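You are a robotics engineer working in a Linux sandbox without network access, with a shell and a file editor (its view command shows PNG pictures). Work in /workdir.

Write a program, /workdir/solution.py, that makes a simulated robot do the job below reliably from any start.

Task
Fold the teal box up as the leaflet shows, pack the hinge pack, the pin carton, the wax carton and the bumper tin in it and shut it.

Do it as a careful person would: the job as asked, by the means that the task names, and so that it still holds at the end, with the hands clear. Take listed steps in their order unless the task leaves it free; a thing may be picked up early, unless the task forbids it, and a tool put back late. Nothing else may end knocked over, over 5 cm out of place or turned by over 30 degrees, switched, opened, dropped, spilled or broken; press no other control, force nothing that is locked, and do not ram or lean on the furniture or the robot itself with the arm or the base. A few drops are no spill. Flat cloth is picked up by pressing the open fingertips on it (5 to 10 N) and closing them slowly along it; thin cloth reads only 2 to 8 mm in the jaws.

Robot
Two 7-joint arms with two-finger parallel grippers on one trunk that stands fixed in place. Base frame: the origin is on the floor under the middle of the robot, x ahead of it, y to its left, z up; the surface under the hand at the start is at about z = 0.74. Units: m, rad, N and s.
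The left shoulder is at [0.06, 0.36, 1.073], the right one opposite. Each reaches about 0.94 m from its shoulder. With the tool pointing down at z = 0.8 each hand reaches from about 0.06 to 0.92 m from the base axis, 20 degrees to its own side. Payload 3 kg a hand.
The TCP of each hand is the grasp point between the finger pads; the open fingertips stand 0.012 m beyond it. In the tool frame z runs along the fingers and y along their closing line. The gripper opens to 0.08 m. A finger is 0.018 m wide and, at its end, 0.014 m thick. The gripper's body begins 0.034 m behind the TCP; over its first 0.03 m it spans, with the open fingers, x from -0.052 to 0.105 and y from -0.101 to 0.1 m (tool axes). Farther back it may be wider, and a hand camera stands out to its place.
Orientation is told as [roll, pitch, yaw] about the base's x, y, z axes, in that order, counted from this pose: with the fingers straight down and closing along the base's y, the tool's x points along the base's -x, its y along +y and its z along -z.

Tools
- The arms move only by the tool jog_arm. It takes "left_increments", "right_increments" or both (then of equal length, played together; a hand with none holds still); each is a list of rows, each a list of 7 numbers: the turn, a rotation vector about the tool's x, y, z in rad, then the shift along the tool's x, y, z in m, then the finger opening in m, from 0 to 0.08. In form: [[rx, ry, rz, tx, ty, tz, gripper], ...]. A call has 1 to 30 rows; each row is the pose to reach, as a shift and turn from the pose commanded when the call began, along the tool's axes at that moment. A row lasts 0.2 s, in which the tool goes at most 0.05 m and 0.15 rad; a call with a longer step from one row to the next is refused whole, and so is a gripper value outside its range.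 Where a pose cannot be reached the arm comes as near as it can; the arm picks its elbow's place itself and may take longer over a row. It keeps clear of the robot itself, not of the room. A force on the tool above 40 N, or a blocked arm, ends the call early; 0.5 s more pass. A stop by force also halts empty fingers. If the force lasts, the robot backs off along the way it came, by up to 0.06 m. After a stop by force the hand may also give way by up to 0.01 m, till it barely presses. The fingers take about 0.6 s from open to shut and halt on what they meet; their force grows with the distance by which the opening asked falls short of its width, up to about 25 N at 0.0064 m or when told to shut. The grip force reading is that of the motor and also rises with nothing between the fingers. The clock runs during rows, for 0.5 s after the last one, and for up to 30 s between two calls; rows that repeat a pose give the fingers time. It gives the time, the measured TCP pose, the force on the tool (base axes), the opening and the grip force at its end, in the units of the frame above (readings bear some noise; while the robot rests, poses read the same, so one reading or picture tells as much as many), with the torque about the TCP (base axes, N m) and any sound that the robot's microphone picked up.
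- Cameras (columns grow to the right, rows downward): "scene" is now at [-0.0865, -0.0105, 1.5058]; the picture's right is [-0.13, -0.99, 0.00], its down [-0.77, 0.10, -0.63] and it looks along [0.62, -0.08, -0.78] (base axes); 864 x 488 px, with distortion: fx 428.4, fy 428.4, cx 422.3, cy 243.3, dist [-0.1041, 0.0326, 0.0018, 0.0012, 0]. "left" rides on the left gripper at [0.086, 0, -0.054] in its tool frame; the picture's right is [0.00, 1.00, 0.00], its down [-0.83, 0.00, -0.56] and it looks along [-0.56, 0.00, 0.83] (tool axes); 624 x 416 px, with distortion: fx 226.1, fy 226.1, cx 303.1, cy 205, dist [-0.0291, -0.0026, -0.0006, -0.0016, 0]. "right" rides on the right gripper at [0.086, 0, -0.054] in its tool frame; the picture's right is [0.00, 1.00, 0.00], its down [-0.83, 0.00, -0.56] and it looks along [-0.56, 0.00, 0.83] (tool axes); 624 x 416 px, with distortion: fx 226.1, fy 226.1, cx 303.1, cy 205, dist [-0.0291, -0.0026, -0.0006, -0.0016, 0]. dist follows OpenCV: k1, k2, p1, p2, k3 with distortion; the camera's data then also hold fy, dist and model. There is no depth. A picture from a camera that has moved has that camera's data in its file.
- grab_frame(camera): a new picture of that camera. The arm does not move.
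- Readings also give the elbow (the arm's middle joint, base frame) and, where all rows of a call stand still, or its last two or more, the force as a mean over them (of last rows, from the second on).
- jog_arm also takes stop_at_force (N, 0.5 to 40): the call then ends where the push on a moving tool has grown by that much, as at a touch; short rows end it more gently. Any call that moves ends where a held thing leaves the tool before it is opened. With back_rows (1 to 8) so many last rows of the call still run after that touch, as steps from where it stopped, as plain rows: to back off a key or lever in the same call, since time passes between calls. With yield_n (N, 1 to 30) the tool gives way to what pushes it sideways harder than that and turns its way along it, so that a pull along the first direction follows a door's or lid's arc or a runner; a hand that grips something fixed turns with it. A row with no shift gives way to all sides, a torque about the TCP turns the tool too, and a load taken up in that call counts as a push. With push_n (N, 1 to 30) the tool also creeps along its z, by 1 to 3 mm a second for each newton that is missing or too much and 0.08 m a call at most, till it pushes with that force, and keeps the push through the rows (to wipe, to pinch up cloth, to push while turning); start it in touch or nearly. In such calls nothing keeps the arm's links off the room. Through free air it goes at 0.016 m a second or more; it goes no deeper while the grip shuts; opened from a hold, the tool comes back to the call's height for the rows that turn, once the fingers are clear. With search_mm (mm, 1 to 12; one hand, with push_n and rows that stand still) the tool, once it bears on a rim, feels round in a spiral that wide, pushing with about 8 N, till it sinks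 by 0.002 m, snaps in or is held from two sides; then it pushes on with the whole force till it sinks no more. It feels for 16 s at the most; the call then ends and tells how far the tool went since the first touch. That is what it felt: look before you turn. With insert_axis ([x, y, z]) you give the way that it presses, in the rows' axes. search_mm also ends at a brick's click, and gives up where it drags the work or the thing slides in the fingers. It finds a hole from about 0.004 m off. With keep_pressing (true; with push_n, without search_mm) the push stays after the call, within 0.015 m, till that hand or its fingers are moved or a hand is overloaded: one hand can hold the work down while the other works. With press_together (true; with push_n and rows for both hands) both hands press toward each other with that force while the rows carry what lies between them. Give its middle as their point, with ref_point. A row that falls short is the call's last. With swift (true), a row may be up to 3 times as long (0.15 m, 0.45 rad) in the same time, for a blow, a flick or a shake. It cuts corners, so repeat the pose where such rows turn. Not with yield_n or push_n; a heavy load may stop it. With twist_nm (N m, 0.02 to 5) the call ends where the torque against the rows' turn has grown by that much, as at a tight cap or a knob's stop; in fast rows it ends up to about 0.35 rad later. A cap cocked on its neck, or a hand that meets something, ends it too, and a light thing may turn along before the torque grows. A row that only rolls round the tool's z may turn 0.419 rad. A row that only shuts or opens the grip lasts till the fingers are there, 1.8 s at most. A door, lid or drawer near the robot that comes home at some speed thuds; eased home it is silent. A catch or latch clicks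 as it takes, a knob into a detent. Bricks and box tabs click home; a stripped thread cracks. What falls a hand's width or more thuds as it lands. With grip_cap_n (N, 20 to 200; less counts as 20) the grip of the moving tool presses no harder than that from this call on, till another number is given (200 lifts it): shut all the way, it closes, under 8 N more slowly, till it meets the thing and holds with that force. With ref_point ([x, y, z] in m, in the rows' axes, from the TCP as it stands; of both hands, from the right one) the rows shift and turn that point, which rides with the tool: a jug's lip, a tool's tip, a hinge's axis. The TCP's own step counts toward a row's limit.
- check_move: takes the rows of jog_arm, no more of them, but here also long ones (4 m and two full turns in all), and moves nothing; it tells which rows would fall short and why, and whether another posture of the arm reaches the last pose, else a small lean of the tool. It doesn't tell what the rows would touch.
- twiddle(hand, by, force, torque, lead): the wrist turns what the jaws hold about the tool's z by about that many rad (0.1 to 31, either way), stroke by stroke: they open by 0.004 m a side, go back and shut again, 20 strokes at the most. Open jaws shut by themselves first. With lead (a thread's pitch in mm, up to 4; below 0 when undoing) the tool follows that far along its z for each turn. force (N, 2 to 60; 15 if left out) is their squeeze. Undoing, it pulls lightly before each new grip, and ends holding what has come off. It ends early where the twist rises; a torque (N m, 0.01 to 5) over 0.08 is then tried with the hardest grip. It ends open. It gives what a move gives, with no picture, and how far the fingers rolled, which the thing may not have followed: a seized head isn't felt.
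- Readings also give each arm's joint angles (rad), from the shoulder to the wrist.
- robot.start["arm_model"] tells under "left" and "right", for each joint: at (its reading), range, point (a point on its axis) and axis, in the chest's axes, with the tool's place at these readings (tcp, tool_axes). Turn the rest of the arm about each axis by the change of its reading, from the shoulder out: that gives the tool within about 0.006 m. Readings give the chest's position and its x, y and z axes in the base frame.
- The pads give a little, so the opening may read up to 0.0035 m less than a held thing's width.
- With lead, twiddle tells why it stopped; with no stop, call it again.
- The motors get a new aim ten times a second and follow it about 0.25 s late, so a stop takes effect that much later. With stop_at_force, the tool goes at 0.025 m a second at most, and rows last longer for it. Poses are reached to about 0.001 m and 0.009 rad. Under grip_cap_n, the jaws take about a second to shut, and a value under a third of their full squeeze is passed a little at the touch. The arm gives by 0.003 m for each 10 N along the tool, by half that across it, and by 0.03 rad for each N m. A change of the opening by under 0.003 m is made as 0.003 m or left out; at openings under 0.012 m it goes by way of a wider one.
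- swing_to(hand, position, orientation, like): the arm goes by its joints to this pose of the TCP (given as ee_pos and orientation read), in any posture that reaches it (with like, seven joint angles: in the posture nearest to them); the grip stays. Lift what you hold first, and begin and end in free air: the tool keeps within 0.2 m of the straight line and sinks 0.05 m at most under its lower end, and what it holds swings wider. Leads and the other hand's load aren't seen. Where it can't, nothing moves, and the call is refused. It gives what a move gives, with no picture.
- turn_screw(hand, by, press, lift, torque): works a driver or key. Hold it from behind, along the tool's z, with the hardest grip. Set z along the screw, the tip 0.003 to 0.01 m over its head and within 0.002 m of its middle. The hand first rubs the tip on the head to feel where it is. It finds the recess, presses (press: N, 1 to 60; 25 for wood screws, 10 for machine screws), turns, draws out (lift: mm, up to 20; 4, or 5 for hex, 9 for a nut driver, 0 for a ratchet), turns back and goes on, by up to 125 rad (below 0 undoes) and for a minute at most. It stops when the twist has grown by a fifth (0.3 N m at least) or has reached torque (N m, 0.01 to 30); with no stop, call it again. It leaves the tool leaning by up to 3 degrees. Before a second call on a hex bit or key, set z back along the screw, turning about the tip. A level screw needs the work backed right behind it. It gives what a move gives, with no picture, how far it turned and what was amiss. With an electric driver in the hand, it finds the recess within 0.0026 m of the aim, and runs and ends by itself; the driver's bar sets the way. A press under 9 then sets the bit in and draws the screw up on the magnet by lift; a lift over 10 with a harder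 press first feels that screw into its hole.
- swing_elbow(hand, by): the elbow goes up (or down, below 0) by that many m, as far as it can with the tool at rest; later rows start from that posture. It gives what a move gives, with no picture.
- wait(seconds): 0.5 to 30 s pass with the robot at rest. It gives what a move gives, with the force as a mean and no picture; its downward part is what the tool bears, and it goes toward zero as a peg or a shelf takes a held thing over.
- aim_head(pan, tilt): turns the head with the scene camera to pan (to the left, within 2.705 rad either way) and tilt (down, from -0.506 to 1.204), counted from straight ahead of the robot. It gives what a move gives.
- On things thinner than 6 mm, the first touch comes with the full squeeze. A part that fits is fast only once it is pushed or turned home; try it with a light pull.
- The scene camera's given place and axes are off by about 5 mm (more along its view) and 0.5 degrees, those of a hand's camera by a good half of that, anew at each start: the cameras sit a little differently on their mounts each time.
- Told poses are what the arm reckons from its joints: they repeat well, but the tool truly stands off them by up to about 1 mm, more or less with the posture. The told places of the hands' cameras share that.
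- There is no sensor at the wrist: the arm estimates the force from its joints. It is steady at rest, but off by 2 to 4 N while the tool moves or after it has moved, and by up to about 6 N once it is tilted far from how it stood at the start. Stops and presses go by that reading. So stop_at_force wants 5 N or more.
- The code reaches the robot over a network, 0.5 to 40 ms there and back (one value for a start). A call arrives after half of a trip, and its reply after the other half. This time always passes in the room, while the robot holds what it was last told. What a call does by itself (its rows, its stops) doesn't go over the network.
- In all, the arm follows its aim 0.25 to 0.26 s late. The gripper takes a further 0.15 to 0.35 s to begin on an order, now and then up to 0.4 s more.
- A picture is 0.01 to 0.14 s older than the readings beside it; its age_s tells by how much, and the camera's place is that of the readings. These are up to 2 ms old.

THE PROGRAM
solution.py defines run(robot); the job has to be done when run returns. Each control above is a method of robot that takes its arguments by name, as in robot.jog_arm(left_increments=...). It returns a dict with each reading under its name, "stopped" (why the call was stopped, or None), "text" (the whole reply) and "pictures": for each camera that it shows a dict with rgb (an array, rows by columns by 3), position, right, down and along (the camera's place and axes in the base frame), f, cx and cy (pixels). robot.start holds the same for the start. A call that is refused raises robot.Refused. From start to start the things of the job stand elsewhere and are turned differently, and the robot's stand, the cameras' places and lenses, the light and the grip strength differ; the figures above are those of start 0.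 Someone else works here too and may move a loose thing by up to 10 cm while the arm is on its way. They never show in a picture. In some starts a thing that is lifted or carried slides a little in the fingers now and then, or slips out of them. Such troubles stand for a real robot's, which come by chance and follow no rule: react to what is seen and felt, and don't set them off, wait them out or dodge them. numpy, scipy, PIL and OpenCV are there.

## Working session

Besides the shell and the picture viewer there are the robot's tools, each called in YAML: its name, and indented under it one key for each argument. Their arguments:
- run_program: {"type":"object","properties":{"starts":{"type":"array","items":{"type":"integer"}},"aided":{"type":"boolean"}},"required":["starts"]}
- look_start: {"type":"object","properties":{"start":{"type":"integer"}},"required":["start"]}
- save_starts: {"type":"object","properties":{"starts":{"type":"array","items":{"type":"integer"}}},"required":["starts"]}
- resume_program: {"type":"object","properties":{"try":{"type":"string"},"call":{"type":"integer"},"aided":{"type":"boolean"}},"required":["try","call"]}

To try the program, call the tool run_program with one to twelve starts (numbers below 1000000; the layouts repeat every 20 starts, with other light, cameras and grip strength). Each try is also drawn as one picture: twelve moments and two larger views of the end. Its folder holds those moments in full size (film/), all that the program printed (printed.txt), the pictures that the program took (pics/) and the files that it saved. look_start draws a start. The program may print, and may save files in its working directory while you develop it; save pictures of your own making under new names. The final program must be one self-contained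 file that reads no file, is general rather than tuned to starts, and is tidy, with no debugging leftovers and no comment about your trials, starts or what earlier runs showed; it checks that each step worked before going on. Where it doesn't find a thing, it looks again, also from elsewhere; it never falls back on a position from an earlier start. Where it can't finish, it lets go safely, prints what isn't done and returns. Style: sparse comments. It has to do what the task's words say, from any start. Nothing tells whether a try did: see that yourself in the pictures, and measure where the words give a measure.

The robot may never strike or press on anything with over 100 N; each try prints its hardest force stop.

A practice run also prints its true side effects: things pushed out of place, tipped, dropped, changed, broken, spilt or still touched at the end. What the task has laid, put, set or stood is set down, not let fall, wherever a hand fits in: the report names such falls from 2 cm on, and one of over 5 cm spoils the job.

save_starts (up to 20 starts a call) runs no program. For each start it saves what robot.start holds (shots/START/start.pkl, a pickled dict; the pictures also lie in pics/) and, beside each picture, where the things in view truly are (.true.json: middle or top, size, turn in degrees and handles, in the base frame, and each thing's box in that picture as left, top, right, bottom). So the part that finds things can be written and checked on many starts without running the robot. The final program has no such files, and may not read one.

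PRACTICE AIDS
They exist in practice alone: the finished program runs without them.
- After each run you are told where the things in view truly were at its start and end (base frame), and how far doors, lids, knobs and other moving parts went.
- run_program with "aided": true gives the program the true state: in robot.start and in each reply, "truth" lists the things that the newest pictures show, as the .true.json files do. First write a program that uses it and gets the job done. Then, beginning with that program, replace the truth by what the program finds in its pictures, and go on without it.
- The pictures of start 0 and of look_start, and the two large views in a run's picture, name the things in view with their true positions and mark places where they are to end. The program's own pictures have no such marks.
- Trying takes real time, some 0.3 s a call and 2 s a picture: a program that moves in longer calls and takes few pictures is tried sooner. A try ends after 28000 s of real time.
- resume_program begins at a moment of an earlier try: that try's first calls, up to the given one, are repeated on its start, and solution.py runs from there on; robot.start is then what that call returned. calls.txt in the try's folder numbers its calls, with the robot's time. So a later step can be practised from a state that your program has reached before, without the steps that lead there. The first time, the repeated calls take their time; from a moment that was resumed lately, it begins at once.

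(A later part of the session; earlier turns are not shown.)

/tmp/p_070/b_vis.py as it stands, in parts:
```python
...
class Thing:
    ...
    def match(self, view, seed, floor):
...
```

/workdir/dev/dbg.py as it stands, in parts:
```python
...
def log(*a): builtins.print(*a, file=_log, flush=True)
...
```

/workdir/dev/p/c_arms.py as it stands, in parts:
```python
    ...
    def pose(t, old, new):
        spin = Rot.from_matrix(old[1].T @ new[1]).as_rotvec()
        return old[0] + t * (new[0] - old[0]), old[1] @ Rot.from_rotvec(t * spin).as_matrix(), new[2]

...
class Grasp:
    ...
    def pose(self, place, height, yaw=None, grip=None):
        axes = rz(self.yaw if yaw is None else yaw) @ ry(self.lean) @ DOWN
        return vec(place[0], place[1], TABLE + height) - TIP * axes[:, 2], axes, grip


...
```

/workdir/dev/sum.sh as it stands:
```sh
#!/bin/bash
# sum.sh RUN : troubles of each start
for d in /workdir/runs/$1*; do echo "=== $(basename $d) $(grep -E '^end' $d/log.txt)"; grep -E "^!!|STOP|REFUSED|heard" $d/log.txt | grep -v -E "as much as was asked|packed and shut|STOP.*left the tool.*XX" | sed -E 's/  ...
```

run_program:
  starts: [100,101,106,108,109,110]
  aided: true

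```text
start 100: the program ran to its end; ended at 830 s after 425 calls; force stops 0; side effects: none; picture: runs/072_start100/film.png
truly, at the start (base frame, m): teal box middle [0.47, -0.166, 0.741], turned -4.0 degrees; hinge pack middle [0.689, 0.046, 0.75], turned 92.0 degrees; teal box inside top [0.47, -0.164, 0.743], turned -4.0 degrees; pin carton middle [0.678, -0.118, 0.75], turned -62.0 degrees; wax carton middle [0.612, 0.086, 0.752], turned 106.0 degrees; bumper tin middle [0.712, 0.173, 0.75], turned 8.0 degrees; leaflet middle [0.525, 0.349, 0.873], turned -2.0 degrees; teal box front wall middle [0.462, -0.277, 0.741], turned to -0.0 degrees (shut 90.0, open 0.0); teal box wall top middle [0.46, -0.304, 0.741], turned to -0.0 degrees (shut 90.0, open 0.0); teal box inner wall middle [0.459, -0.332, 0.741], turned to -0.0 degrees (shut 90.0, open 0.0); teal box lid flap middle [0.492, 0.152, 0.741], turned to 0.0 degrees (shut 90.0, open 0.0); teal box left front ear middle [0.342, -0.269, 0.741], turned to -0.0 degrees (shut 90.0, open 0.0); teal box right front ear middle [0.583, -0.286, 0.741], turned to 0.0 degrees (shut 90.0, open 0.0); teal box left side middle [0.349, -0.157, 0.741], turned to -0.0 degrees (shut 90.0, open 0.0); teal box right side middle [0.591, -0.174, 0.741], turned to 0.0 degrees (shut 90.0, open 0.0); teal box lid middle [0.485, 0.051, 0.741], turned to 0.0 degrees (shut 90.0, open 0.0)
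truly, at the end (base frame, m): teal box middle [0.459, -0.223, 0.741], turned 1.0 degrees; hinge pack middle [0.492, -0.183, 0.753], turned 91.0 degrees; teal box inside top [0.459, -0.221, 0.743], turned 1.0 degrees; pin carton middle [0.496, -0.258, 0.753], turned -88.0 degrees; wax carton middle [0.42, -0.192, 0.752], turned 91.0 degrees; bumper tin middle [0.424, -0.266, 0.753], turned 10.0 degrees; leaflet middle [0.525, 0.349, 0.873], turned -2.0 degrees; teal box wall top middle [0.46, -0.306, 0.791], turned to 84.1 degrees (shut 90.0, open 0.0); teal box front wall middle [0.46, -0.31, 0.766], turned to 89.4 degrees (shut 90.0, open 0.0); teal box inner wall middle [0.46, -0.303, 0.767], turned to 95.1 degrees (shut 90.0, open 0.0); teal box lid flap middle [0.46, -0.298, 0.767], turned to 86.0 degrees (shut 90.0, open 0.0); teal box lid middle [0.458, -0.216, 0.789], turned to 93.7 degrees (shut 90.0, open 0.0); teal box left lid wing middle [0.367, -0.22, 0.77], turned to 91.0 degrees (shut 90.0, open 0.0); teal box left side middle [0.362, -0.225, 0.766], turned to 89.4 degrees (shut 90.0, open 0.0)
truly, parts that move: teal box front wall turns from 90 (shut) to 0 (open) degrees: -0 at the start, -9.1 to 91.2 on the way, 89.4 at the end; teal box wall top turns from 90 (shut) to 0 (open) degrees: -0 at the start, -11.6 to 98.6 on the way, 84.1 at the end; teal box inner wall turns from 90 (shut) to 0 (open) degrees: -0 at the start, -11.9 to 109.1 on the way, 95.1 at the end; teal box lid flap turns from 90 (shut) to 0 (open) degrees: 0 at the start, 0 to 108.7 on the way, 86 at the end; teal box left front ear turns from 90 (shut) to 0 (open) degrees: -0 at the start, -5.1 to 135.3 on the way, 89.6 at the end; teal box right front ear turns from 90 (shut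) to 0 (open) degrees: 0 at the start, -2.1 to 135.2 on the way, 89.6 at the end; teal box left side turns from 90 (shut) to 0 (open) degrees: -0 at the start, -0 to 136.7 on the way, 89.4 at the end; teal box right side turns from 90 (shut) to 0 (open) degrees: 0 at the start, 0 to 135.9 on the way, 89.4 at the end
The box is folded, packed and shut.

start 101: the program ran to its end; ended at 871 s after 447 calls; force stops 0; side effects: none; picture: runs/072_start101/film.png
truly, at the start (base frame, m): teal box middle [0.491, -0.201, 0.742], turned -7.0 degrees; hinge pack middle [0.667, -0.131, 0.752], turned 110.0 degrees; teal box inside top [0.491, -0.199, 0.743], turned -7.0 degrees; pin carton middle [0.75, 0.003, 0.75], turned -84.0 degrees; wax carton middle [0.777, 0.098, 0.749], turned 106.0 degrees; bumper tin middle [0.653, -0.019, 0.752], turned 99.0 degrees; leaflet middle [0.511, 0.353, 0.873], turned -3.0 degrees; teal box lid flap middle [0.531, 0.115, 0.742], turned to -0.0 degrees (shut 90.0, open 0.0); leg socket middle [0.845, 0.228, 0.76], turned 0.0 degrees; leg socket middle [0.845, 0.142, 0.76], turned 0.0 degrees; teal box front wall middle [0.477, -0.312, 0.742], turned to -0.0 degrees (shut 90.0, open 0.0); teal box wall top middle [0.474, -0.339, 0.742], turned to -0.0 degrees (shut 90.0, open 0.0); teal box right lid wing middle [0.629, 0.004, 0.741], turned to -0.0 degrees (shut 90.0, open 0.0); teal box inner wall middle [0.47, -0.366, 0.742], turned to -0.0 degrees (shut 90.0, open 0.0); teal box right side middle [0.611, -0.216, 0.741], turned to -0.0 degrees (shut 90.0, open 0.0); teal box right front ear middle [0.597, -0.328, 0.741], turned to 0.0 degrees (shut 90.0, open 0.0)
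truly, at the end (base frame, m): teal box middle [0.458, -0.222, 0.741], turned 1.0 degrees; hinge pack middle [0.491, -0.178, 0.753], turned 91.0 degrees; teal box inside top [0.458, -0.22, 0.743], turned 1.0 degrees; pin carton middle [0.496, -0.256, 0.753], turned -88.0 degrees; wax carton middle [0.419, -0.184, 0.752], turned 92.0 degrees; bumper tin middle [0.426, -0.265, 0.753], turned 101.0 degrees; leaflet middle [0.511, 0.353, 0.873], turned -3.0 degrees; teal box wall top middle [0.46, -0.306, 0.791], turned to 83.2 degrees (shut 90.0, open 0.0); teal box left front ear middle [0.393, -0.307, 0.766], turned to 89.6 degrees (shut 90.0, open 0.0); teal box front wall middle [0.46, -0.309, 0.766], turned to 89.4 degrees (shut 90.0, open 0.0); teal box inner wall middle [0.46, -0.302, 0.767], turned to 95.9 degrees (shut 90.0, open 0.0); teal box lid flap middle [0.46, -0.297, 0.767], turned to 85.9 degrees (shut 90.0, open 0.0); teal box lid middle [0.458, -0.215, 0.789], turned to 93.8 degrees (shut 90.0, open 0.0); teal box left side middle [0.361, -0.224, 0.766], turned to 89.5 degrees (shut 90.0, open 0.0); teal box left lid wing middle [0.366, -0.22, 0.769], turned to 89.5 degrees (shut 90.0, open 0.0)
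truly, parts that move: teal box lid flap turns from 90 (shut) to 0 (open) degrees: -0 at the start, -0 to 109.5 on the way, 85.9 at the end; teal box front wall turns from 90 (shut) to 0 (open) degrees: -0 at the start, -9.2 to 91.4 on the way, 89.4 at the end; teal box wall top turns from 90 (shut) to 0 (open) degrees: -0 at the start, -11.6 to 98 on the way, 83.2 at the end; teal box right lid wing turns from 90 (shut) to 0 (open) degrees: -0 at the start, -0.3 to 148.4 on the way, 88 at the end; teal box inner wall turns from 90 (shut) to 0 (open) degrees: -0 at the start, -12 to 109.1 on the way, 95.9 at the end; teal box right side turns from 90 (shut) to 0 (open) degrees: -0 at the start, -0 to 135.4 on the way, 89.5 at the end; teal box right front ear turns from 90 (shut) to 0 (open) degrees: 0 at the start, -1.6 to 135.2 on the way, 89.6 at the end; teal box left side turns from 90 (shut) to 0 (open) degrees: 0 at the start, 0 to 136.2 on the way, 89.5 at the end
The box is folded, packed and shut.

start 106: the program ran to its end; ended at 969 s after 509 calls; force stops 0; side effects: none; picture: runs/072_start106/film.png
truly, at the start (base frame, m): teal box middle [0.47, -0.131, 0.741], turned -33.0 degrees; hinge pack middle [0.715, -0.188, 0.75], turned 134.0 degrees; teal box inside top [0.47, -0.129, 0.743], turned -33.0 degrees; pin carton middle [0.785, -0.05, 0.75], turned -152.0 degrees; wax carton middle [0.713, 0.023, 0.752], turned -177.0 degrees; bumper tin middle [0.762, 0.148, 0.75], turned -102.0 degrees; leaflet middle [0.567, 0.299, 0.873], turned -1.0 degrees; teal box left lid wing middle [0.496, 0.115, 0.741], turned to 0.0 degrees (shut 90.0, open 0.0); teal box lid flap middle [0.643, 0.137, 0.741], turned to 0.0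 degrees (shut 90.0, open 0.0); teal box right front ear middle [0.51, -0.291, 0.741], turned to 0.0 degrees (shut 90.0, open 0.0); teal box lid middle [0.588, 0.052, 0.741], turned to 0.0 degrees (shut 90.0, open 0.0); teal box wall top middle [0.394, -0.248, 0.741], turned to 0.0 degrees (shut 90.0, open 0.0); teal box inner wall middle [0.379, -0.271, 0.741], turned to 0.0 degrees (shut 90.0, open 0.0); teal box front wall middle [0.409, -0.224, 0.741], turned to -0.0 degrees (shut 90.0, open 0.0); teal box right side middle [0.571, -0.197, 0.741], turned to 0.0 degrees (shut 90.0, open 0.0); teal box left back ear middle [0.428, 0.028, 0.741], turned to 0.0 degrees (shut 90.0, open 0.0)
truly, at the end (base frame, m): teal box middle [0.457, -0.232, 0.741], turned 1.0 degrees; hinge pack middle [0.49, -0.193, 0.753], turned 90.0 degrees; teal box inside top [0.457, -0.231, 0.743], turned 1.0 degrees; wax carton middle [0.419, -0.201, 0.752], turned -90.0 degrees; bumper tin middle [0.424, -0.274, 0.753], turned 108.0 degrees; leaflet middle [0.567, 0.299, 0.873], turned -1.0 degrees; teal box wall top middle [0.458, -0.316, 0.791], turned to 84.6 degrees (shut 90.0, open 0.0); teal box front wall middle [0.458, -0.319, 0.766], turned to 89.4 degrees (shut 90.0, open 0.0); teal box inner wall middle [0.458, -0.312, 0.767], turned to 94.5 degrees (shut 90.0, open 0.0); teal box lid flap middle [0.458, -0.308, 0.767], turned to 86.0 degrees (shut 90.0, open 0.0); teal box lid middle [0.457, -0.225, 0.789], turned to 93.8 degrees (shut 90.0, open 0.0); teal box left lid wing middle [0.365, -0.229, 0.77], turned to 90.9 degrees (shut 90.0, open 0.0); teal box left side middle [0.36, -0.233, 0.766], turned to 89.4 degrees (shut 90.0, open 0.0); teal box right side middle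 [0.554, -0.231, 0.766], turned to 89.4 degrees (shut 90.0, open 0.0)
truly, parts that move: teal box left lid wing turns from 90 (shut) to 0 (open) degrees: 0 at the start, 0 to 153.5 on the way, 90.9 at the end; teal box lid flap turns from 90 (shut) to 0 (open) degrees: 0 at the start, 0 to 108.2 on the way, 86 at the end; teal box right front ear turns from 90 (shut) to 0 (open) degrees: 0 at the start, -2.4 to 135.2 on the way, 89.6 at the end; teal box lid turns from 90 (shut) to 0 (open) degrees: 0 at the start, -1.6 to 93.8 on the way, 93.8 at the end; teal box wall top turns from 90 (shut) to 0 (open) degrees: 0 at the start, -11.6 to 98.3 on the way, 84.6 at the end; teal box inner wall turns from 90 (shut) to 0 (open) degrees: 0 at the start, -11.9 to 108.8 on the way, 94.5 at the end; teal box front wall turns from 90 (shut) to 0 (open) degrees: -0 at the start, -9.1 to 91.2 on the way, 89.4 at the end; teal box right side turns from 90 (shut) to 0 (open) degrees: 0 at the start, 0 to 136.2 on the way, 89.4 at the end
Trouble in the step "pack the things": a finger met something beside the hinge pack
The box is folded, packed and shut.

start 108: the program ran to its end; ended at 943 s after 487 calls; force stops 0; side effects: none; picture: runs/072_start108/film.png
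truly, at the start (base frame, m): teal box middle [0.49, -0.053, 0.741], turned 39.0 degrees; hinge pack middle [0.744, 0.178, 0.75], turned 111.0 degrees; teal box inside top [0.489, -0.051, 0.743], turned 39.0 degrees; pin carton middle [0.698, 0.022, 0.75], turned 3.0 degrees; wax carton middle [0.606, 0.153, 0.749], turned -40.0 degrees; bumper tin middle [0.762, -0.063, 0.75], turned 142.0 degrees; leaflet middle [0.535, 0.349, 0.873], turned -3.0 degrees; teal box wall top middle [0.577, -0.161, 0.741], turned to -0.0 degrees (shut 90.0, open 0.0); teal box inner wall middle [0.594, -0.183, 0.741], turned to -0.0 degrees (shut 90.0, open 0.0); teal box front wall middle [0.559, -0.14, 0.741], turned to -0.0 degrees (shut 90.0, open 0.0); teal box right front ear middle [0.655, -0.065, 0.741], turned to -0.0 degrees (shut 90.0, open 0.0); teal box left front ear middle [0.465, -0.216, 0.741], turned to -0.0 degrees (shut 90.0, open 0.0); teal box right back ear middle [0.515, 0.109, 0.741], turned to 0.0 degrees (shut 90.0, open 0.0); teal box right lid wing middle [0.439, 0.189, 0.741], turned to 0.0 degrees (shut 90.0, open 0.0); teal box right side middle [0.585, 0.023, 0.741], turned to 0.0 degrees (shut 90.0, open 0.0); teal box left side middle [0.395, -0.128, 0.741], turned to 0.0 degrees (shut 90.0, open 0.0)
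truly, at the end (base frame, m): teal box middle [0.456, -0.208, 0.741], turned 0.0 degrees; hinge pack middle [0.744, 0.178, 0.75], turned 111.0 degrees; teal box inside top [0.456, -0.207, 0.743], turned 0.0 degrees; pin carton middle [0.698, 0.022, 0.75], turned 3.0 degrees; wax carton middle [0.748, -0.16, 0.749], turned -90.0 degrees; bumper tin middle [0.762, -0.063, 0.75], turned 142.0 degrees; leaflet middle [0.535, 0.349, 0.873], turned -3.0 degrees; teal box lid flap middle [0.456, 0.053, 0.884], turned to 49.8 degrees (shut 90.0, open 0.0); teal box wall top middle [0.456, -0.292, 0.791], turned to 85.8 degrees (shut 90.0, open 0.0); teal box front wall middle [0.456, -0.295, 0.766], turned to 89.4 degrees (shut 90.0, open 0.0); teal box left front ear middle [0.389, -0.292, 0.767], turned to 89.6 degrees (shut 90.0, open 0.0); teal box inner wall middle [0.456, -0.288, 0.767], turned to 93.4 degrees (shut 90.0, open 0.0); teal box right front ear middle [0.524, -0.292, 0.767], turned to 89.6 degrees (shut 90.0, open 0.0); teal box left lid wing middle [0.365, -0.023, 0.835], turned to 91.9 degrees (shut 90.0, open 0.0); teal box lid middle [0.456, -0.015, 0.817], turned to -1.0 degrees (shut 90.0, open 0.0); teal box left side middle [0.359, -0.208, 0.766], turned to 89.0 degrees (shut 90.0, open 0.0)
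truly, parts that move: teal box wall top turns from 90 (shut) to 0 (open) degrees: -0 at the start, -11.7 to 98.2 on the way, 85.8 at the end; teal box inner wall turns from 90 (shut) to 0 (open) degrees: -0 at the start, -12.1 to 108.9 on the way, 93.4 at the end; teal box front wall turns from 90 (shut) to 0 (open) degrees: -0 at the start, -9.2 to 91 on the way, 89.4 at the end; teal box right front ear turns from 90 (shut) to 0 (open) degrees: -0 at the start, -1.8 to 134.7 on the way, 89.6 at the end; teal box left front ear turns from 90 (shut) to 0 (open) degrees: -0 at the start, -1.5 to 135.9 on the way, 89.6 at the end; teal box right back ear turns from 90 (shut) to 0 (open) degrees: 0 at the start, -1.9 to 147.9 on the way, 86.7 at the end; teal box right lid wing turns from 90 (shut) to 0 (open) degrees: 0 at the start, 0 to 148.5 on the way, 88 at the end; teal box right side turns from 90 (shut) to 0 (open) degrees: 0 at the start, 0 to 135.7 on the way, 89 at the end
Trouble in the step "fold the wings, the flap and the back wall": the lid or a wing has not stayed up
Trouble in the step "fold the wings, the flap and the back wall": the box is not seen as it should be
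Trouble in the step "fold the wings, the flap and the back wall": the box is not seen as it should be
Trouble in the step "fold the wings, the flap and the back wall": the box is not seen as it should be
Not done: fold the wings, the flap and the back wall; pack the things; shut the lid

start 109: the program ran to its end; ended at 1143 s after 597 calls; force stops 1, the hardest at 40 N; side effects: none; picture: runs/072_start109/film.png
truly, at the start (base frame, m): teal box middle [0.396, -0.238, 0.741], turned -29.0 degrees; hinge pack middle [0.643, -0.248, 0.75], turned -147.0 degrees; teal box inside top [0.396, -0.237, 0.743], turned -29.0 degrees; pin carton middle [0.59, -0.11, 0.753], turned 105.0 degrees; wax carton middle [0.689, -0.126, 0.749], turned -175.0 degrees; bumper tin middle [0.723, 0.008, 0.75], turned 169.0 degrees; leaflet middle [0.532, 0.242, 0.873], turned -1.0 degrees; leg socket middle [0.795, 0.128, 0.76], turned 0.0 degrees; teal box right front ear middle [0.448, -0.395, 0.741], turned to 0.0 degrees (shut 90.0, open 0.0); leg socket middle [0.795, 0.042, 0.76], turned 0.0 degrees; teal box right side middle [0.502, -0.296, 0.741], turned to 0.0 degrees (shut 90.0, open 0.0); teal box front wall middle [0.342, -0.336, 0.741], turned to -0.0 degrees (shut 90.0, open 0.0); teal box lid flap middle [0.549, 0.041, 0.741], turned to 0.0 degrees (shut 90.0, open 0.0); teal box wall top middle [0.329, -0.36, 0.741], turned to -0.0 degrees (shut 90.0, open 0.0); teal box inner wall middle [0.315, -0.384, 0.741], turned to -0.0 degrees (shut 90.0, open 0.0); leg socket middle [0.795, -0.044, 0.76], turned 0.0 degrees
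truly, at the end (base frame, m): teal box middle [0.458, -0.289, 0.741], turned 1.0 degrees; hinge pack middle [0.49, -0.25, 0.753], turned -89.0 degrees; teal box inside top [0.458, -0.287, 0.743], turned 1.0 degrees; pin carton middle [0.493, -0.323, 0.753], turned 91.0 degrees; wax carton middle [0.419, -0.258, 0.752], turned -89.0 degrees; bumper tin middle [0.424, -0.331, 0.753], turned 170.0 degrees; leaflet middle [0.532, 0.242, 0.873], turned -1.0 degrees; teal box wall top middle [0.459, -0.372, 0.791], turned to 85.0 degrees (shut 90.0, open 0.0); teal box left front ear middle [0.392, -0.373, 0.766], turned to 89.6 degrees (shut 90.0, open 0.0); teal box front wall middle [0.459, -0.376, 0.766], turned to 89.4 degrees (shut 90.0, open 0.0); teal box inner wall middle [0.459, -0.368, 0.767], turned to 94.2 degrees (shut 90.0, open 0.0); teal box lid flap middle [0.459, -0.364, 0.767], turned to 85.9 degrees (shut 90.0, open 0.0); teal box right front ear middle [0.526, -0.371, 0.766], turned to 89.6 degrees (shut 90.0, open 0.0); teal box lid middle [0.458, -0.282, 0.789], turned to 93.8 degrees (shut 90.0, open 0.0); teal box left lid wing middle [0.365, -0.286, 0.77], turned to 89.6 degrees (shut 90.0, open 0.0); teal box left side middle [0.361, -0.29, 0.766], turned to 89.4 degrees (shut 90.0, open 0.0)
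truly, parts that move: teal box right front ear turns from 90 (shut) to 0 (open) degrees: 0 at the start, -3.4 to 135.2 on the way, 89.6 at the end; teal box right side turns from 90 (shut) to 0 (open) degrees: 0 at the start, 0 to 136.9 on the way, 89 at the end; teal box front wall turns from 90 (shut) to 0 (open) degrees: -0 at the start, -9.2 to 91.2 on the way, 89.4 at the end; teal box lid flap turns from 90 (shut) to 0 (open) degrees: 0 at the start, 0 to 107.7 on the way, 85.9 at the end; teal box wall top turns from 90 (shut) to 0 (open) degrees: -0 at the start, -11.7 to 97.6 on the way, 85 at the end; teal box inner wall turns from 90 (shut) to 0 (open) degrees: -0 at the start, -12 to 109.2 on the way, 94.2 at the end; teal box right back ear turns from 90 (shut) to 0 (open) degrees: 0 at the start, -3.5 to 148.9 on the way, 89.4 at the end; teal box left front ear turns from 90 (shut) to 0 (open) degrees: -0 at the start, -6.6 to 135.4 on the way, 89.6 at the end
The box is folded, packed and shut.

start 110: the program ran to its end; ended at 1199 s after 649 calls; force stops 2, the hardest at 54 N; side effects: none; picture: runs/072_start110/film.png
truly, at the start (base frame, m): teal box middle [0.368, -0.243, 0.741], turned -7.0 degrees; hinge pack middle [0.625, -0.039, 0.75], turned -121.0 degrees; teal box inside top [0.368, -0.242, 0.743], turned -7.0 degrees; pin carton middle [0.694, 0.056, 0.75], turned 113.0 degrees; wax carton middle [0.655, -0.181, 0.749], turned -129.0 degrees; bumper tin middle [0.585, 0.05, 0.75], turned 8.0 degrees; leaflet middle [0.52, 0.239, 0.873], turned -3.0 degrees; teal box right front ear middle [0.474, -0.37, 0.741], turned to -0.0 degrees (shut 90.0, open 0.0); leg socket middle [0.795, 0.128, 0.76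], turned 0.0 degrees; teal box right side middle [0.488, -0.258, 0.741], turned to 0.0 degrees (shut 90.0, open 0.0); leg socket middle [0.795, 0.042, 0.76], turned 0.0 degrees; teal box wall top middle [0.351, -0.381, 0.741], turned to -0.0 degrees (shut 90.0, open 0.0); teal box inner wall middle [0.347, -0.408, 0.741], turned to -0.0 degrees (shut 90.0, open 0.0); teal box front wall middle [0.354, -0.354, 0.741], turned to -0.0 degrees (shut 90.0, open 0.0); leg socket middle [0.795, -0.044, 0.76], turned 0.0 degrees; teal box right lid wing middle [0.505, -0.038, 0.741], turned to 0.0 degrees (shut 90.0, open 0.0)
truly, at the end (base frame, m): teal box middle [0.458, -0.285, 0.741], turned 1.0 degrees; hinge pack middle [0.491, -0.25, 0.753], turned -89.0 degrees; teal box inside top [0.458, -0.283, 0.743], turned 1.0 degrees; pin carton middle [0.495, -0.319, 0.753], turned 91.0 degrees; wax carton middle [0.419, -0.254, 0.752], turned -89.0 degrees; bumper tin middle [0.425, -0.326, 0.753], turned 14.0 degrees; leaflet middle [0.52, 0.239, 0.873], turned -3.0 degrees; teal box wall top middle [0.459, -0.368, 0.791], turned to 86.7 degrees (shut 90.0, open 0.0); teal box front wall middle [0.459, -0.371, 0.766], turned to 89.4 degrees (shut 90.0, open 0.0); teal box left front ear middle [0.391, -0.369, 0.766], turned to 89.6 degrees (shut 90.0, open 0.0); teal box inner wall middle [0.459, -0.364, 0.767], turned to 92.5 degrees (shut 90.0, open 0.0); teal box lid flap middle [0.459, -0.36, 0.768], turned to 86.2 degrees (shut 90.0, open 0.0); teal box right front ear middle [0.526, -0.367, 0.766], turned to 89.6 degrees (shut 90.0, open 0.0); teal box lid middle [0.458, -0.278, 0.789], turned to 93.5 degrees (shut 90.0, open 0.0); teal box left lid wing middle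 [0.366, -0.281, 0.77], turned to 88.9 degrees (shut 90.0, open 0.0); teal box left side middle [0.361, -0.286, 0.766], turned to 89.4 degrees (shut 90.0, open 0.0)
truly, parts that move: teal box right front ear turns from 90 (shut) to 0 (open) degrees: -0 at the start, -1.4 to 134.8 on the way, 89.6 at the end; teal box right side turns from 90 (shut) to 0 (open) degrees: 0 at the start, 0 to 135.3 on the way, 89.1 at the end; teal box wall top turns from 90 (shut) to 0 (open) degrees: -0 at the start, -11.7 to 98.5 on the way, 86.7 at the end; teal box inner wall turns from 90 (shut) to 0 (open) degrees: -0 at the start, -12.1 to 108.9 on the way, 92.5 at the end; teal box front wall turns from 90 (shut) to 0 (open) degrees: -0 at the start, -9.2 to 91.2 on the way, 89.4 at the end; teal box right lid wing turns from 90 (shut) to 0 (open) degrees: 0 at the start, 0 to 156.8 on the way, 93.2 at the end; teal box right back ear turns from 90 (shut) to 0 (open) degrees: 0 at the start, -1.2 to 148.5 on the way, 89.4 at the end; teal box back wall turns from 90 (shut) to 0 (open) degrees: -0 at the start, -3.3 to 90.5 on the way, 87.1 at the end
Clearing the table: a finger met something beside the bumper tin
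Trouble in the step "fold the wings, the flap and the back wall": the left jaws read 0.0000 m instead of 0.0030 m
Trouble in the step "pack the things": a finger met something beside the bumper tin
Trouble in the step "pack the things": stopped in row 6 (right hand): the held thing left the tool; the commanded pose is now the measured one
The box is folded, packed and shut.
```

```bash
cd /workdir; dev/sum.sh 072
```

```text
=== 072_start100 end t 829.7 cpu 10.892594318
#184 t=414 jog R p=[ 0.489 -0.295  0.77 ] F=[ 0. -0. -3.] g=0.0130/1 STOP stopped in row 4 (right hand): the held thing left the tool 
#190 t=423 jog R p=[ 0.489 -0.296  0.76 ] F=[-7. -1. 25.] g=0.0094/23  ['heard: click, click']
=== 072_start101 end t 871.3 cpu 11.311531169
#206 t=452 jog R p=[ 0.489 -0.291  0.77 ] F=[ 0. -1.  0.] g=0.0136/2 STOP stopped in row 4 (right hand): the held thing left the tool 
#212 t=461 jog R p=[ 0.49  -0.291  0.759] F=[-4. -3. 25.] g=0.0094/18  ['heard: click, click']
=== 072_start106 end t 969.1 cpu 12.153401723
#234 t=510 jog R p=[ 0.5   -0.344  0.759] F=[-7.  2. 27.] g=0.0094/11  ['heard: click, click']
!! Trouble in the step "pack the things": a finger met something beside the hinge pack
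=== 072_start108 end t 942.5 cpu 9.322195774
#279 t=575 jog R p=[ 0.488 -0.292  0.758] F=[-7. -2. 22.] g=0.0094/13  ['heard: click, click']
!! Trouble in the step "fold the wings, the flap and the back wall": the lid or a wing has not stayed up
!! Trouble in the step "fold the wings, the flap and the back wall": the box is not seen as it should be
!! Trouble in the step "fold the wings, the flap and the back wall": the box is not seen as it should be
!! Trouble in the step "fold the wings, the flap and the back wall": the box is not seen as it should be
!! Not done: fold the wings, the flap and the back wall; pack the things; shut the lid
=== 072_start109 end t 1143.5 cpu 13.837403336
#113 t=183 jog L p=[ 0.488 -0.065  0.755] F=[-2.  0.  2.] g=0.0799/0 R p=[ 0.447 -0.276  0.755] F=[-2.  0. -1.] g=0.0799/0 STOP stopped in row 17 (right hand): the force 
#349 t=704 jog R p=[ 0.511 -0.39   0.772] F=[1. 0. 0.] g=0.0116/32 STOP stopped in row 3 (right hand): the held thing left the tool 
#356 t=716 jog R p=[ 0.511 -0.39   0.76 ] F=[-10.  -0.  29.] g=0.0092/27  ['heard: click, click']
=== 072_start110 end t 1198.5 cpu 15.064409509
!! Clearing the table: a finger met something beside the bumper tin
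#128 t=201 jog L p=[ 0.441 -0.065  0.755] F=[0. 1. 1.] g=0.0799/0 R p=[ 0.42  -0.279  0.755] F=[-0. -0.  2.] g=0.0799/0 STOP stopped in row 4 (right hand): the force on t
#318 t=641 jog R p=[ 0.512 -0.39   0.771] F=[-2. -1.  2.] g=0.0122/19 STOP stopped in row 3 (right hand): the held thing left the tool 
#325 t=652 jog R p=[ 0.513 -0.39   0.758] F=[-6. -2. 21.] g=0.0096/7  ['heard: click, click']
!! Trouble in the step "fold the wings, the flap and the back wall": the left jaws read 0.0000 m instead of 0.0030 m
#375 t=739 jog R p=[ 0.491 -0.361  0.786] F=[-0. -0.  2.] g=0.0092/25 STOP stopped in row 4 (right hand): the force on the tool passed its limit at 54 N (the readings are
!! Trouble in the step "pack the things": a finger met something beside the bumper tin
#499 t=975 jog R p=[ 0.713 -0.118  0.827] F=[-2. -1.  2.] g=0.0337/0 STOP stopped in row 6 (right hand): the held thing left the tool 
!! Trouble in the step "pack the things": stopped in row 6 (right hand): the held thing left the tool
```

```bash
cd /workdir; cat > dev/f.sh <<'EOF'
#!/bin/bash
# f.sh RUN A B [width] : log lines from call A to call B
sed -E 's/ q=\[[^]]*\]//g; s/; the commanded pose.*//' /workdir/runs/$1*/log.txt | awk -v a=$2 -v b=$3 '{ if (match($0,/^#[0-9]+/)) n=substr($0,2,RLENGTH-1)+0; if (n>=a && n<=b) print }' | grep -v " swi " | cut -c1-${4:-160}
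EOF
chmod +x dev/f.sh; awk '/######## fold_lid/{p=1} p' runs/072_start108/log.txt | grep -E "^==|^!!|^--|^####" | cut -c1-200
```

```text
######## fold_lid at call 291 t=593 cpu 6
-- fold_aloft (('wing', -1), 0.23)
== hold #305 est [ 0.4691 -0.2181  1.0186] yaw 0.1 found 0.74 err [-1.  1.  0.] dyaw 0.1 tilt 1 e-+=90/88 e++=90/86
-- fold_aloft (('wing', 1), 0.23)
== hold #317 est [ 0.469  -0.2184  1.0172] yaw -0.0 found 0.75 err [-1.  2. -0.] dyaw -0.0 tilt 1 e-+=90/88 w-=65 e++=90/86
-- fold_aloft ('flap', 0)
== hold #329 est [ 0.4695 -0.2189  1.0164] yaw 0.2 found 0.75 err [-0.  1. -0.] dyaw 0.2 tilt 1 e-+=90/88 w-=65/67 e++=90/86 w+=67
== hold #341 est [ 0.4694 -0.2185  1.0164] yaw -0.1 found 0.75 err [-2.  2. -0.] dyaw -0.1 tilt 1 flap=52/50 e-+=90/88 w-=65/67 e++=90/86 w+=67
== locate #346 est [ 0.4556 -0.2064  0.74  ] yaw 0.0 found 0.63 err [-0.  2. -1.] dyaw 0.0 tilt 0 flap=51/50 e-+=90 w-=67/67 e++=90 w+=67/66
-- crease_wing (-1, 0.02)
-- crease_wing (1, 0.02)
== locate #361 est [ 0.4554 -0.2065  0.74  ] yaw -0.1 found 0.69 err [-1.  2. -1.] dyaw -0.1 tilt 0 flap=51/50 e-+=90 w-=92/92 e++=90 w+=89
== locate #373 est [ 0.456  -0.2059  0.74  ] yaw 0.2 found 0.72 err [-0.  0.  0.] dyaw 0.2 tilt 0 back=36/36 flap=56 e-+=90/87 w-=90 e++=90/87 w+=87
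!! Trouble in the step "fold the wings, the flap and the back wall": the lid or a wing has not stayed up
-- let_go ()
######## fold_lid at call 379 t=779 cpu 7
== locate #383 est [ 0.4559 -0.2058  0.74  ] yaw 0.1 found 0.73 err [-0.  0.  0.] dyaw 0.1 tilt 0 back=37/36 lid=-4 flap=56 e-+=90/87 w-=89 e++=90/87 w+=88
== hold #397 est [ 0.4686 -0.2171  1.0192] yaw 0.4 found 0.56 err [-1.  2. -0.] dyaw 0.4 tilt 1 back=37/36 flap=52/50 e-+=90/87 w-=89 e++=90/87 w+=88
!! Trouble in the step "fold the wings, the flap and the back wall": the box is not seen as it should be
-- let_go ()
######## fold_lid at call 415 t=835 cpu 8
== locate #419 est [ 0.4554 -0.2082  0.74  ] yaw 0.1 found 0.72 err [-1. -0.  0.] dyaw 0.1 tilt 0 back=38/36 lid=-5 flap=54 e-+=90/87 w-=90 e++=90/87 w+=87
== hold #433 est [ 0.4685 -0.2171  1.0193] yaw 0.3 found 0.57 err [-1.  3.  1.] dyaw 0.3 tilt 1 back=37/36 flap=52/50 e-+=90/87 w-=90 e++=90/87 w+=87
!! Trouble in the step "fold the wings, the flap and the back wall": the box is not seen as it should be
-- let_go ()
######## fold_lid at call 451 t=889 cpu 9
== locate #455 est [ 0.4551 -0.2079  0.74  ] yaw -0.1 found 0.71 err [0. 0. 0.] dyaw -0.1 tilt 0 back=38/36 lid=-5 flap=54 e-+=90/87 w-=90 e++=90/87 w+=88
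== hold #469 est [ 0.4691 -0.2171  1.0199] yaw 0.2 found 0.55 err [-1.  3.  0.] dyaw 0.2 tilt 1 back=38/36 flap=52/50 e-+=90/87 w-=90 e++=90/87 w+=88
!! Trouble in the step "fold the wings, the flap and the back wall": the box is not seen as it should be
-- let_go ()
!! Not done: fold the wings, the flap and the back wall; pack the things; shut the lid
```

```bash
cd /workdir; echo 109; dev/f.sh 072_start109 108 114 250; echo 110; dev/f.sh 072_start110 124 129 250;  dev/f.sh 072_start110 336 378 190
```

```text
109
#108 t=171 jog L p=[ 0.5   -0.047  0.952] F=[-0.  2.  3.] g=0.0799/0  
#110 t=174 jog R p=[ 0.402 -0.239  0.952] F=[-1. -0.  1.] g=0.0799/0  
#111 t=178 jog L p=[ 0.5   -0.048  0.764] F=[-2. -1.  1.] g=0.0799/0 R p=[ 0.402 -0.239  0.764] F=[-0.  0.  2.] g=0.0799/0  
#112 t=179 jog L p=[ 0.5   -0.048  0.755] F=[-4.  1.  4.] g=0.0799/0 R p=[ 0.403 -0.239  0.755] F=[-2. -0.  6.] g=0.0799/0  
#113 t=183 jog L p=[ 0.488 -0.065  0.755] F=[-2.  0.  2.] g=0.0799/0 R p=[ 0.447 -0.276  0.755] F=[-2.  0. -1.] g=0.0799/0 STOP stopped in row 17 (right hand): the force on the tool passed its limit at 40 N (the readings are from after th 
#114 t=184 jog L p=[ 0.489 -0.065  0.785] F=[-1.  0.  0.] g=0.0799/0 R p=[ 0.447 -0.276  0.785] F=[-1.  0. -1.] g=0.0799/0  
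110
#125 t=196 jog R p=[ 0.417 -0.277  0.952] F=[ 1. -2.  0.] g=0.0799/0  
#126 t=199 jog L p=[ 0.439 -0.064  0.764] F=[-0. -0.  1.] g=0.0799/0 R p=[ 0.417 -0.277  0.764] F=[-0. -0.  2.] g=0.0799/0  
#127 t=200 jog L p=[ 0.439 -0.064  0.755] F=[-0.  0.  4.] g=0.0799/0 R p=[ 0.416 -0.277  0.755] F=[-1. -1.  5.] g=0.0799/0  
#128 t=201 jog L p=[ 0.441 -0.065  0.755] F=[0. 1. 1.] g=0.0799/0 R p=[ 0.42  -0.279  0.755] F=[-0. -0.  2.] g=0.0799/0 STOP stopped in row 4 (right hand): the force on the tool passed its limit at 40 N (the readings are from after the 
#129 t=202 jog L p=[ 0.442 -0.065  0.785] F=[-2. -0. -2.] g=0.0799/0 R p=[ 0.42  -0.279  0.785] F=[-1. -1.  1.] g=0.0799/0  
#338 t=672 jog R p=[ 0.482 -0.326  1.06 ] F=[-1.  0.  1.] g=0.0799/0  
#340 t=676 jog R p=[ 0.51  -0.388  0.952] F=[ 0. -0.  2.] g=0.0300/0  
#341 t=677 jog R p=[ 0.51  -0.388  0.818] F=[-2.  0.  1.] g=0.0300/0  
#342 t=679 jog R p=[ 0.51  -0.388  0.768] F=[-0. -0.  2.] g=0.0300/0  
#343 t=680 jog R p=[ 0.51  -0.388  0.758] F=[-2. -1.  7.] g=0.0300/0  
#344 t=682 jog R p=[ 0.51  -0.388  0.758] F=[-3. -1.  8.] g=0.0092/25  
#345 t=685 jog R p=[ 0.51  -0.387  0.958] F=[ 1. -1.  1.] g=0.0092/25  
#347 t=689 jog L p=[0.45  0.15  1.211] F=[-2. -1.  1.] g=0.0799/0  
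-- fold_aloft (('wing', -1), 0.23)
#348 t=689 jog L p=[0.45 0.15 1.21] F=[-2. -1.  0.] g=0.0799/0  
#349 t=691 jog R p=[ 0.5   -0.302  1.038] F=[-0. -1.  0.] g=0.0092/25  
== hold #351 est [ 0.4694 -0.2197  0.984 ] yaw 0.5 found 0.77 err [ 0.  0. -1.] dyaw 0.5 tilt 1 e-+=90/88 e++=90/86
   held [ 0.03  -0.083  0.006] pitch -0.9314121518546579
#352 t=693 jog R p=[ 0.556 -0.283  1.004] F=[-3. -0.  0.] g=0.0092/25  
#353 t=696 jog L p=[0.378 0.03  1.142] F=[-1. -1.  2.] g=0.0799/0  
#354 t=697 jog L p=[0.427 0.029 1.094] F=[-0. -1.  2.] g=0.0799/0  
#355 t=700 jog L p=[0.426 0.031 1.093] F=[-2.  1.  2.] g=0.0030/25  
#356 t=702 jog L p=[0.468 0.03  1.097] F=[-6.  2.  0.] g=0.0030/26 R p=[ 0.575 -0.284  1.088] F=[ 0. -2.  1.] g=0.0089/25  
#358 t=709 jog L p=[0.442 0.03  1.102] F=[-1. -0.  1.] g=0.0596/0  
#359 t=711 jog L p=[0.45  0.03  1.202] F=[-3. -0.  1.] g=0.0596/0  
-- fold_aloft (('wing', 1), 0.23)
#360 t=712 jog L p=[0.45 0.15 1.21] F=[-1. -1. -0.] g=0.0795/0  
#361 t=713 jog R p=[ 0.5   -0.302  1.038] F=[-1.  0.  2.] g=0.0092/25  
== hold #363 est [ 0.4657 -0.219   0.9873] yaw -0.0 found 0.78 err [-0.  0. -1.] dyaw -0.0 tilt 5 e-+=90/88 w-=62/63 e++=90/86
   held [ 0.0343 -0.084   0.006 ] pitch -0.7221387437497105
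#364 t=715 jog R p=[ 0.634 -0.25   1.082] F=[-2. -2.  3.] g=0.0092/25  
#365 t=719 jog L p=[0.556 0.094 1.097] F=[-2.  2. -1.] g=0.0795/0  
#366 t=721 jog L p=[0.505 0.052 1.079] F=[-2.  3.  0.] g=0.0795/0  
#367 t=723 jog L p=[0.505 0.051 1.079] F=[-3.  4.  0.] g=0.0000/20  
!! Trouble in the step "fold the wings, the flap and the back wall": the left jaws read 0.0000 m instead of 0.0030 m
-- let_go ()
#369 t=726 jog L p=[0.505 0.051 1.079] F=[-2.  4. -0.] g=0.0141/0  
#370 t=727 jog L p=[0.556 0.094 1.097] F=[-2. -0. -1.] g=0.0141/0  
#371 t=728 jog L p=[0.556 0.094 1.12 ] F=[-3. -1.  0.] g=0.0141/0  
#373 t=733 jog L p=[0.42 0.3  1.12] F=[-0.  0.  0.] g=0.0799/0  
#374 t=738 jog R p=[ 0.49  -0.362  0.791] F=[-5. -2. 23.] g=0.0089/25  
#375 t=739 jog R p=[ 0.491 -0.361  0.786] F=[-0. -0.  2.] g=0.0092/25 STOP stopped in row 4 (right hand): the force on the tool passed its limit at 54 N (the readings are from after the 
#376 t=740 jog R p=[ 0.491 -0.361  0.786] F=[-0. -1.  1.] g=0.0233/0  
#377 t=742 jog R p=[ 0.491 -0.362  0.855] F=[ 0. -1.  1.] g=0.0233/0  
#378 t=744 jog R p=[ 0.491 -0.362  1.079] F=[ 0. -1.  1.] g=0.0233/0  
```

```bash
cd /workdir; grep -E "^#12[78] " runs/072_start110/log.txt | cut -c1-700; grep -E "^#113 " runs/072_start109/log.txt | cut -c1-700;  grep -E "^== locate #(1[0-9][0-9]) " runs/072_start110/log.txt runs/072_start109/log.txt | cut -c1-150; for r in runs/07[02]_start*; do echo $r $(awk '/######## fold_sides/{p=1} /######## fold_ears/{p=0} p' $r/log.txt | grep -E "0\.755\]" | grep -c "g=0.0[78]") ; done
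```

```text
#127 t=200 jog L p=[ 0.439 -0.064  0.755] F=[-0.  0.  4.] g=0.0799/0 q=[ 0.8  0.6  0.   2.1 -0.1  0.4 -0.8] R p=[ 0.416 -0.277  0.755] F=[-1. -1.  5.] g=0.0799/0 q=[ 0.3  0.3 -0.   2.8  0.2  0.  -1.3]  
#128 t=201 jog L p=[ 0.441 -0.065  0.755] F=[0. 1. 1.] g=0.0799/0 q=[ 0.8  0.6  0.   2.1 -0.1  0.4 -0.8] R p=[ 0.42  -0.279  0.755] F=[-0. -0.  2.] g=0.0799/0 q=[ 0.3  0.3 -0.   2.8  0.1  0.  -1.4] STOP stopped in row 4 (right hand): the force on the tool passed its limit at 40 N (the readings are from after the 
#113 t=183 jog L p=[ 0.488 -0.065  0.755] F=[-2.  0.  2.] g=0.0799/0 q=[ 0.8  0.7  0.   2.  -0.   0.5 -1. ] R p=[ 0.447 -0.276  0.755] F=[-2.  0. -1.] g=0.0799/0 q=[ 0.2  0.4  0.   2.7  0.   0.1 -1.2] STOP stopped in row 17 (right hand): the force on the tool passed its limit at 40 N (the readings are from after th 
runs/072_start110/log.txt:== locate #106 est [ 0.3704 -0.2426  0.74  ] yaw -7.0 found 0.97 err [ 1.  2. -0.] dyaw -0.0 tilt 0
runs/072_start110/log.txt:== locate #120 est [ 0.4157 -0.282   0.74  ] yaw -6.1 found 0.97 err [ 2.  2. -0.] dyaw -0.1 tilt 0
runs/072_start110/log.txt:== locate #134 est [ 0.418  -0.2835  0.74  ] yaw -6.0 found 0.97 err [ 2.  2. -1.] dyaw -0.0 tilt 0
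runs/072_start110/log.txt:== locate #148 est [ 0.4257 -0.2883  0.74  ] yaw -5.8 found 0.97 err [ 2.  3. -1.] dyaw 0.2 tilt 0
runs/072_start110/log.txt:== locate #162 est [ 0.455  -0.3053  0.74  ] yaw -4.0 found 0.99 err [ 2.  3. -0.] dyaw 0.0 tilt 0
runs/072_start110/log.txt:== locate #172 est [ 0.4629 -0.306   0.74  ] yaw -3.2 found 0.99 err [ 2.  3. -0.] dyaw -0.2 tilt 0
runs/072_start110/log.txt:== locate #191 est [ 0.4608 -0.308   0.74  ] yaw -3.2 found 0.99 err [-0.  1. -0.] dyaw -0.2 tilt 0
runs/072_start109/log.txt:== locate #105 est [ 0.4006 -0.2438  0.74  ] yaw -27.0 found 1.00 err [-0.  1. -1.] dyaw 0.0 tilt 0
runs/072_start109/log.txt:== locate #119 est [ 0.418  -0.2674  0.74  ] yaw -21.0 found 0.99 err [-1.  2. -1.] dyaw 0.0 tilt 0
runs/072_start109/log.txt:== locate #133 est [ 0.4211 -0.2713  0.74  ] yaw -19.9 found 0.98 err [-1.  1. -1.] dyaw 0.1 tilt 0
runs/072_start109/log.txt:== locate #147 est [ 0.4253 -0.2757  0.74  ] yaw -18.4 found 0.97 err [-1.  1. -1.] dyaw -0.4 tilt 0
runs/072_start109/log.txt:== locate #161 est [ 0.432  -0.2829  0.74  ] yaw -16.0 found 0.97 err [-1.  1. -1.] dyaw -0.0 tilt 0
runs/072_start109/log.txt:== locate #175 est [ 0.4495 -0.3012  0.74  ] yaw -9.8 found 0.99 err [-0.  2. -1.] dyaw 0.2 tilt 0
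runs/072_start109/log.txt:== locate #189 est [ 0.4615 -0.3076  0.74  ] yaw -5.8 found 1.00 err [-1.  1. -0.] dyaw 0.2 tilt 0
runs/070_start15 6
runs/070_start2 6
runs/070_start4 0
runs/070_start7 8
runs/072_start100 0
runs/072_start101 2
runs/072_start106 8
runs/072_start108 14
runs/072_start109 20
runs/072_start110 13
```

```bash
cd /workdir; grep -h -B22 "a finger met something" runs/072_start106/log.txt runs/072_start110/log.txt | grep -E "see|take|STOP|^!!" | sed -E 's/ q=\[[^]]*\]//g' | cut -c1-150; dev/f.sh 072_start110 492 530 150 | grep -E "see|take|put|STOP|^!!|^#49"
```

```text
   see wax carton right [ 0.416  -0.1885 90.    ] 0.97 true [0.417, -0.189, 0.752] -90.0 0
   see hinge pack scene [  0.7158  -0.1863 136.    ] 0.45 true [0.715, -0.188, 0.75] 134.0 0
   see bumper tin scene [0.7616 0.1483 0.    ] 1.00 true [0.762, 0.148, 0.75] -102.0 0
   see pin carton scene [ 0.782  -0.0484 25.    ] 0.86 true [0.785, -0.05, 0.75] -152.0 0
-- take hinge pack right c=0.0 yaw=131 lean=0 op=0.068 [  0.7174  -0.1884 131.    ]
   see hinge pack right [  0.7159  -0.1883 133.    ] 0.95 true [0.715, -0.188, 0.75] 134.0 0
   see hinge pack right [  0.7145  -0.1885 135.    ] 1.01 true [0.713, -0.188, 0.751] 134.0 0
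#362 t=750 jog R p=[ 0.714 -0.188  0.773] F=[2. 2. 2.] g=0.0679/0 STOP stopped in row 12 (right hand): the force on the tool changed by as much as was
!! Trouble in the step "pack the things": a finger met something beside the hinge pack
   see wax carton right [ 0.6555 -0.179  50.    ] 0.85 true [0.655, -0.181, 0.749] -129.0 0
   see hinge pack scene [ 0.6276 -0.0353 57.    ] 0.83 true [0.625, -0.039, 0.75] -121.0 0
   see bumper tin scene [0.5868 0.0526 0.    ] 1.13 true [0.585, 0.05, 0.75] 8.0 0
   see pin carton scene [  0.6926   0.0594 112.    ] 0.98 true [0.694, 0.056, 0.75] 113.0 0
   see wax carton scene [ 0.6526 -0.1775 50.    ] 0.75 true [0.655, -0.181, 0.749] -129.0 0
   see hinge pack scene [ 0.6274 -0.0354 56.    ] 0.83 true [0.625, -0.039, 0.75] -121.0 0
   see bumper tin scene [0.5869 0.0525 0.    ] 1.13 true [0.585, 0.05, 0.75] 8.0 0
   see pin carton scene [  0.6927   0.0594 114.    ] 0.98 true [0.694, 0.056, 0.75] 113.0 0
   see wax carton scene [ 0.6526 -0.1772 50.    ] 0.75 true [0.655, -0.181, 0.749] -129.0 0
-- take bumper tin right c=0.0 yaw=90 lean=0 op=0.066 [0.5857 0.0544 0.    ]
   see bumper tin right [0.5806 0.0532 0.    ] 1.18 true [0.585, 0.05, 0.75] 8.0 0
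   see bumper tin right [0.5632 0.0604 0.    ] 1.18 true [0.555, 0.064, 0.75] 8.0 0
#15 t=19 jog R p=[0.564 0.06  0.771] F=[ 1. -1.  1.] g=0.0659/0 STOP stopped in row 13 (right hand): the force on the tool changed by as much as was a
!! Clearing the table: a finger met something beside the bumper tin
   see hinge pack scene None 0.00 true [0.755, -0.125, 0.759] -179.0 15
   see bumper tin scene [ 0.7262 -0.029   0.    ] 1.14 true [0.724, -0.03, 0.75] 9.0 0
   see pin carton scene [  0.6908   0.0576 109.    ] 0.97 true [0.694, 0.056, 0.75] 113.0 0
   see wax carton scene [ 0.7102 -0.2311 93.    ] 0.78 true [0.713, -0.235, 0.749] -90.0 0
-- take bumper tin right c=0.0 yaw=90 lean=0 op=0.066 [ 0.724 -0.028 90.   ]
   see bumper tin right [ 0.7242 -0.0288  0.    ] 1.19 true [0.724, -0.03, 0.75] 9.0 0
   see bumper tin right [ 0.7237 -0.0294  0.    ] 1.08 true [0.724, -0.03, 0.75] 9.0 0
#475 t=944 jog R p=[ 0.724 -0.029  0.767] F=[-0. -0.  3.] g=0.0655/0 STOP stopped in row 13 (right hand): the force on the tool changed by as much as 
!! Trouble in the step "pack the things": a finger met something beside the bumper tin
#493 t=966 jog R p=[ 0.724 -0.029  0.823] F=[-0. -0.  2.] g=0.0655/0  
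   see bumper tin right [ 0.7238 -0.0296  0.    ] 1.08 true [0.724, -0.03, 0.75] 9.0 0
#495 t=966 jog R p=[ 0.724 -0.029  0.822] F=[ 1. -1.  2.] g=0.0655/0  
#496 t=970 jog R p=[ 0.724 -0.03   0.76 ] F=[-2. -0.  2.] g=0.0655/0  
#497 t=972 jog R p=[ 0.724 -0.03   0.76 ] F=[-2. -0.  1.] g=0.0422/19  
#498 t=973 jog R p=[ 0.724 -0.03   0.777] F=[-0. -0.  0.] g=0.0422/19  
#499 t=975 jog R p=[ 0.713 -0.118  0.827] F=[-2. -1.  2.] g=0.0337/0 STOP stopped in row 6 (right hand): the held thing left the tool
!! Trouble in the step "pack the things": stopped in row 6 (right hand): the held thing left the tool
   see hinge pack scene None 0.00 true [0.755, -0.125, 0.759] -179.0 15
   see bumper tin scene [ 0.7167 -0.0744  0.    ] 1.15 true [0.714, -0.075, 0.75] 13.0 0
   see pin carton scene [  0.6905   0.0574 114.    ] 0.96 true [0.694, 0.056, 0.75] 113.0 0
   see wax carton scene [ 0.7103 -0.231  91.    ] 0.77 true [0.713, -0.235, 0.749] -90.0 0
-- take bumper tin right c=0.0 yaw=90 lean=0 op=0.066 [ 0.7167 -0.0744  0.    ]
   see bumper tin right [ 0.7145 -0.0743  0.    ] 1.19 true [0.714, -0.075, 0.75] 13.0 0
   see bumper tin right [ 0.7138 -0.0748  0.    ] 1.03 true [0.714, -0.075, 0.75] 13.0 0
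   see bumper tin right [ 0.4226 -0.3184  0.    ] 1.07 true [0.423, -0.319, 0.817] 13.0 0
-- put bumper tin right yaw=90 [ 0.4215 -0.3186  0.74  ] 0.075 0.003
```

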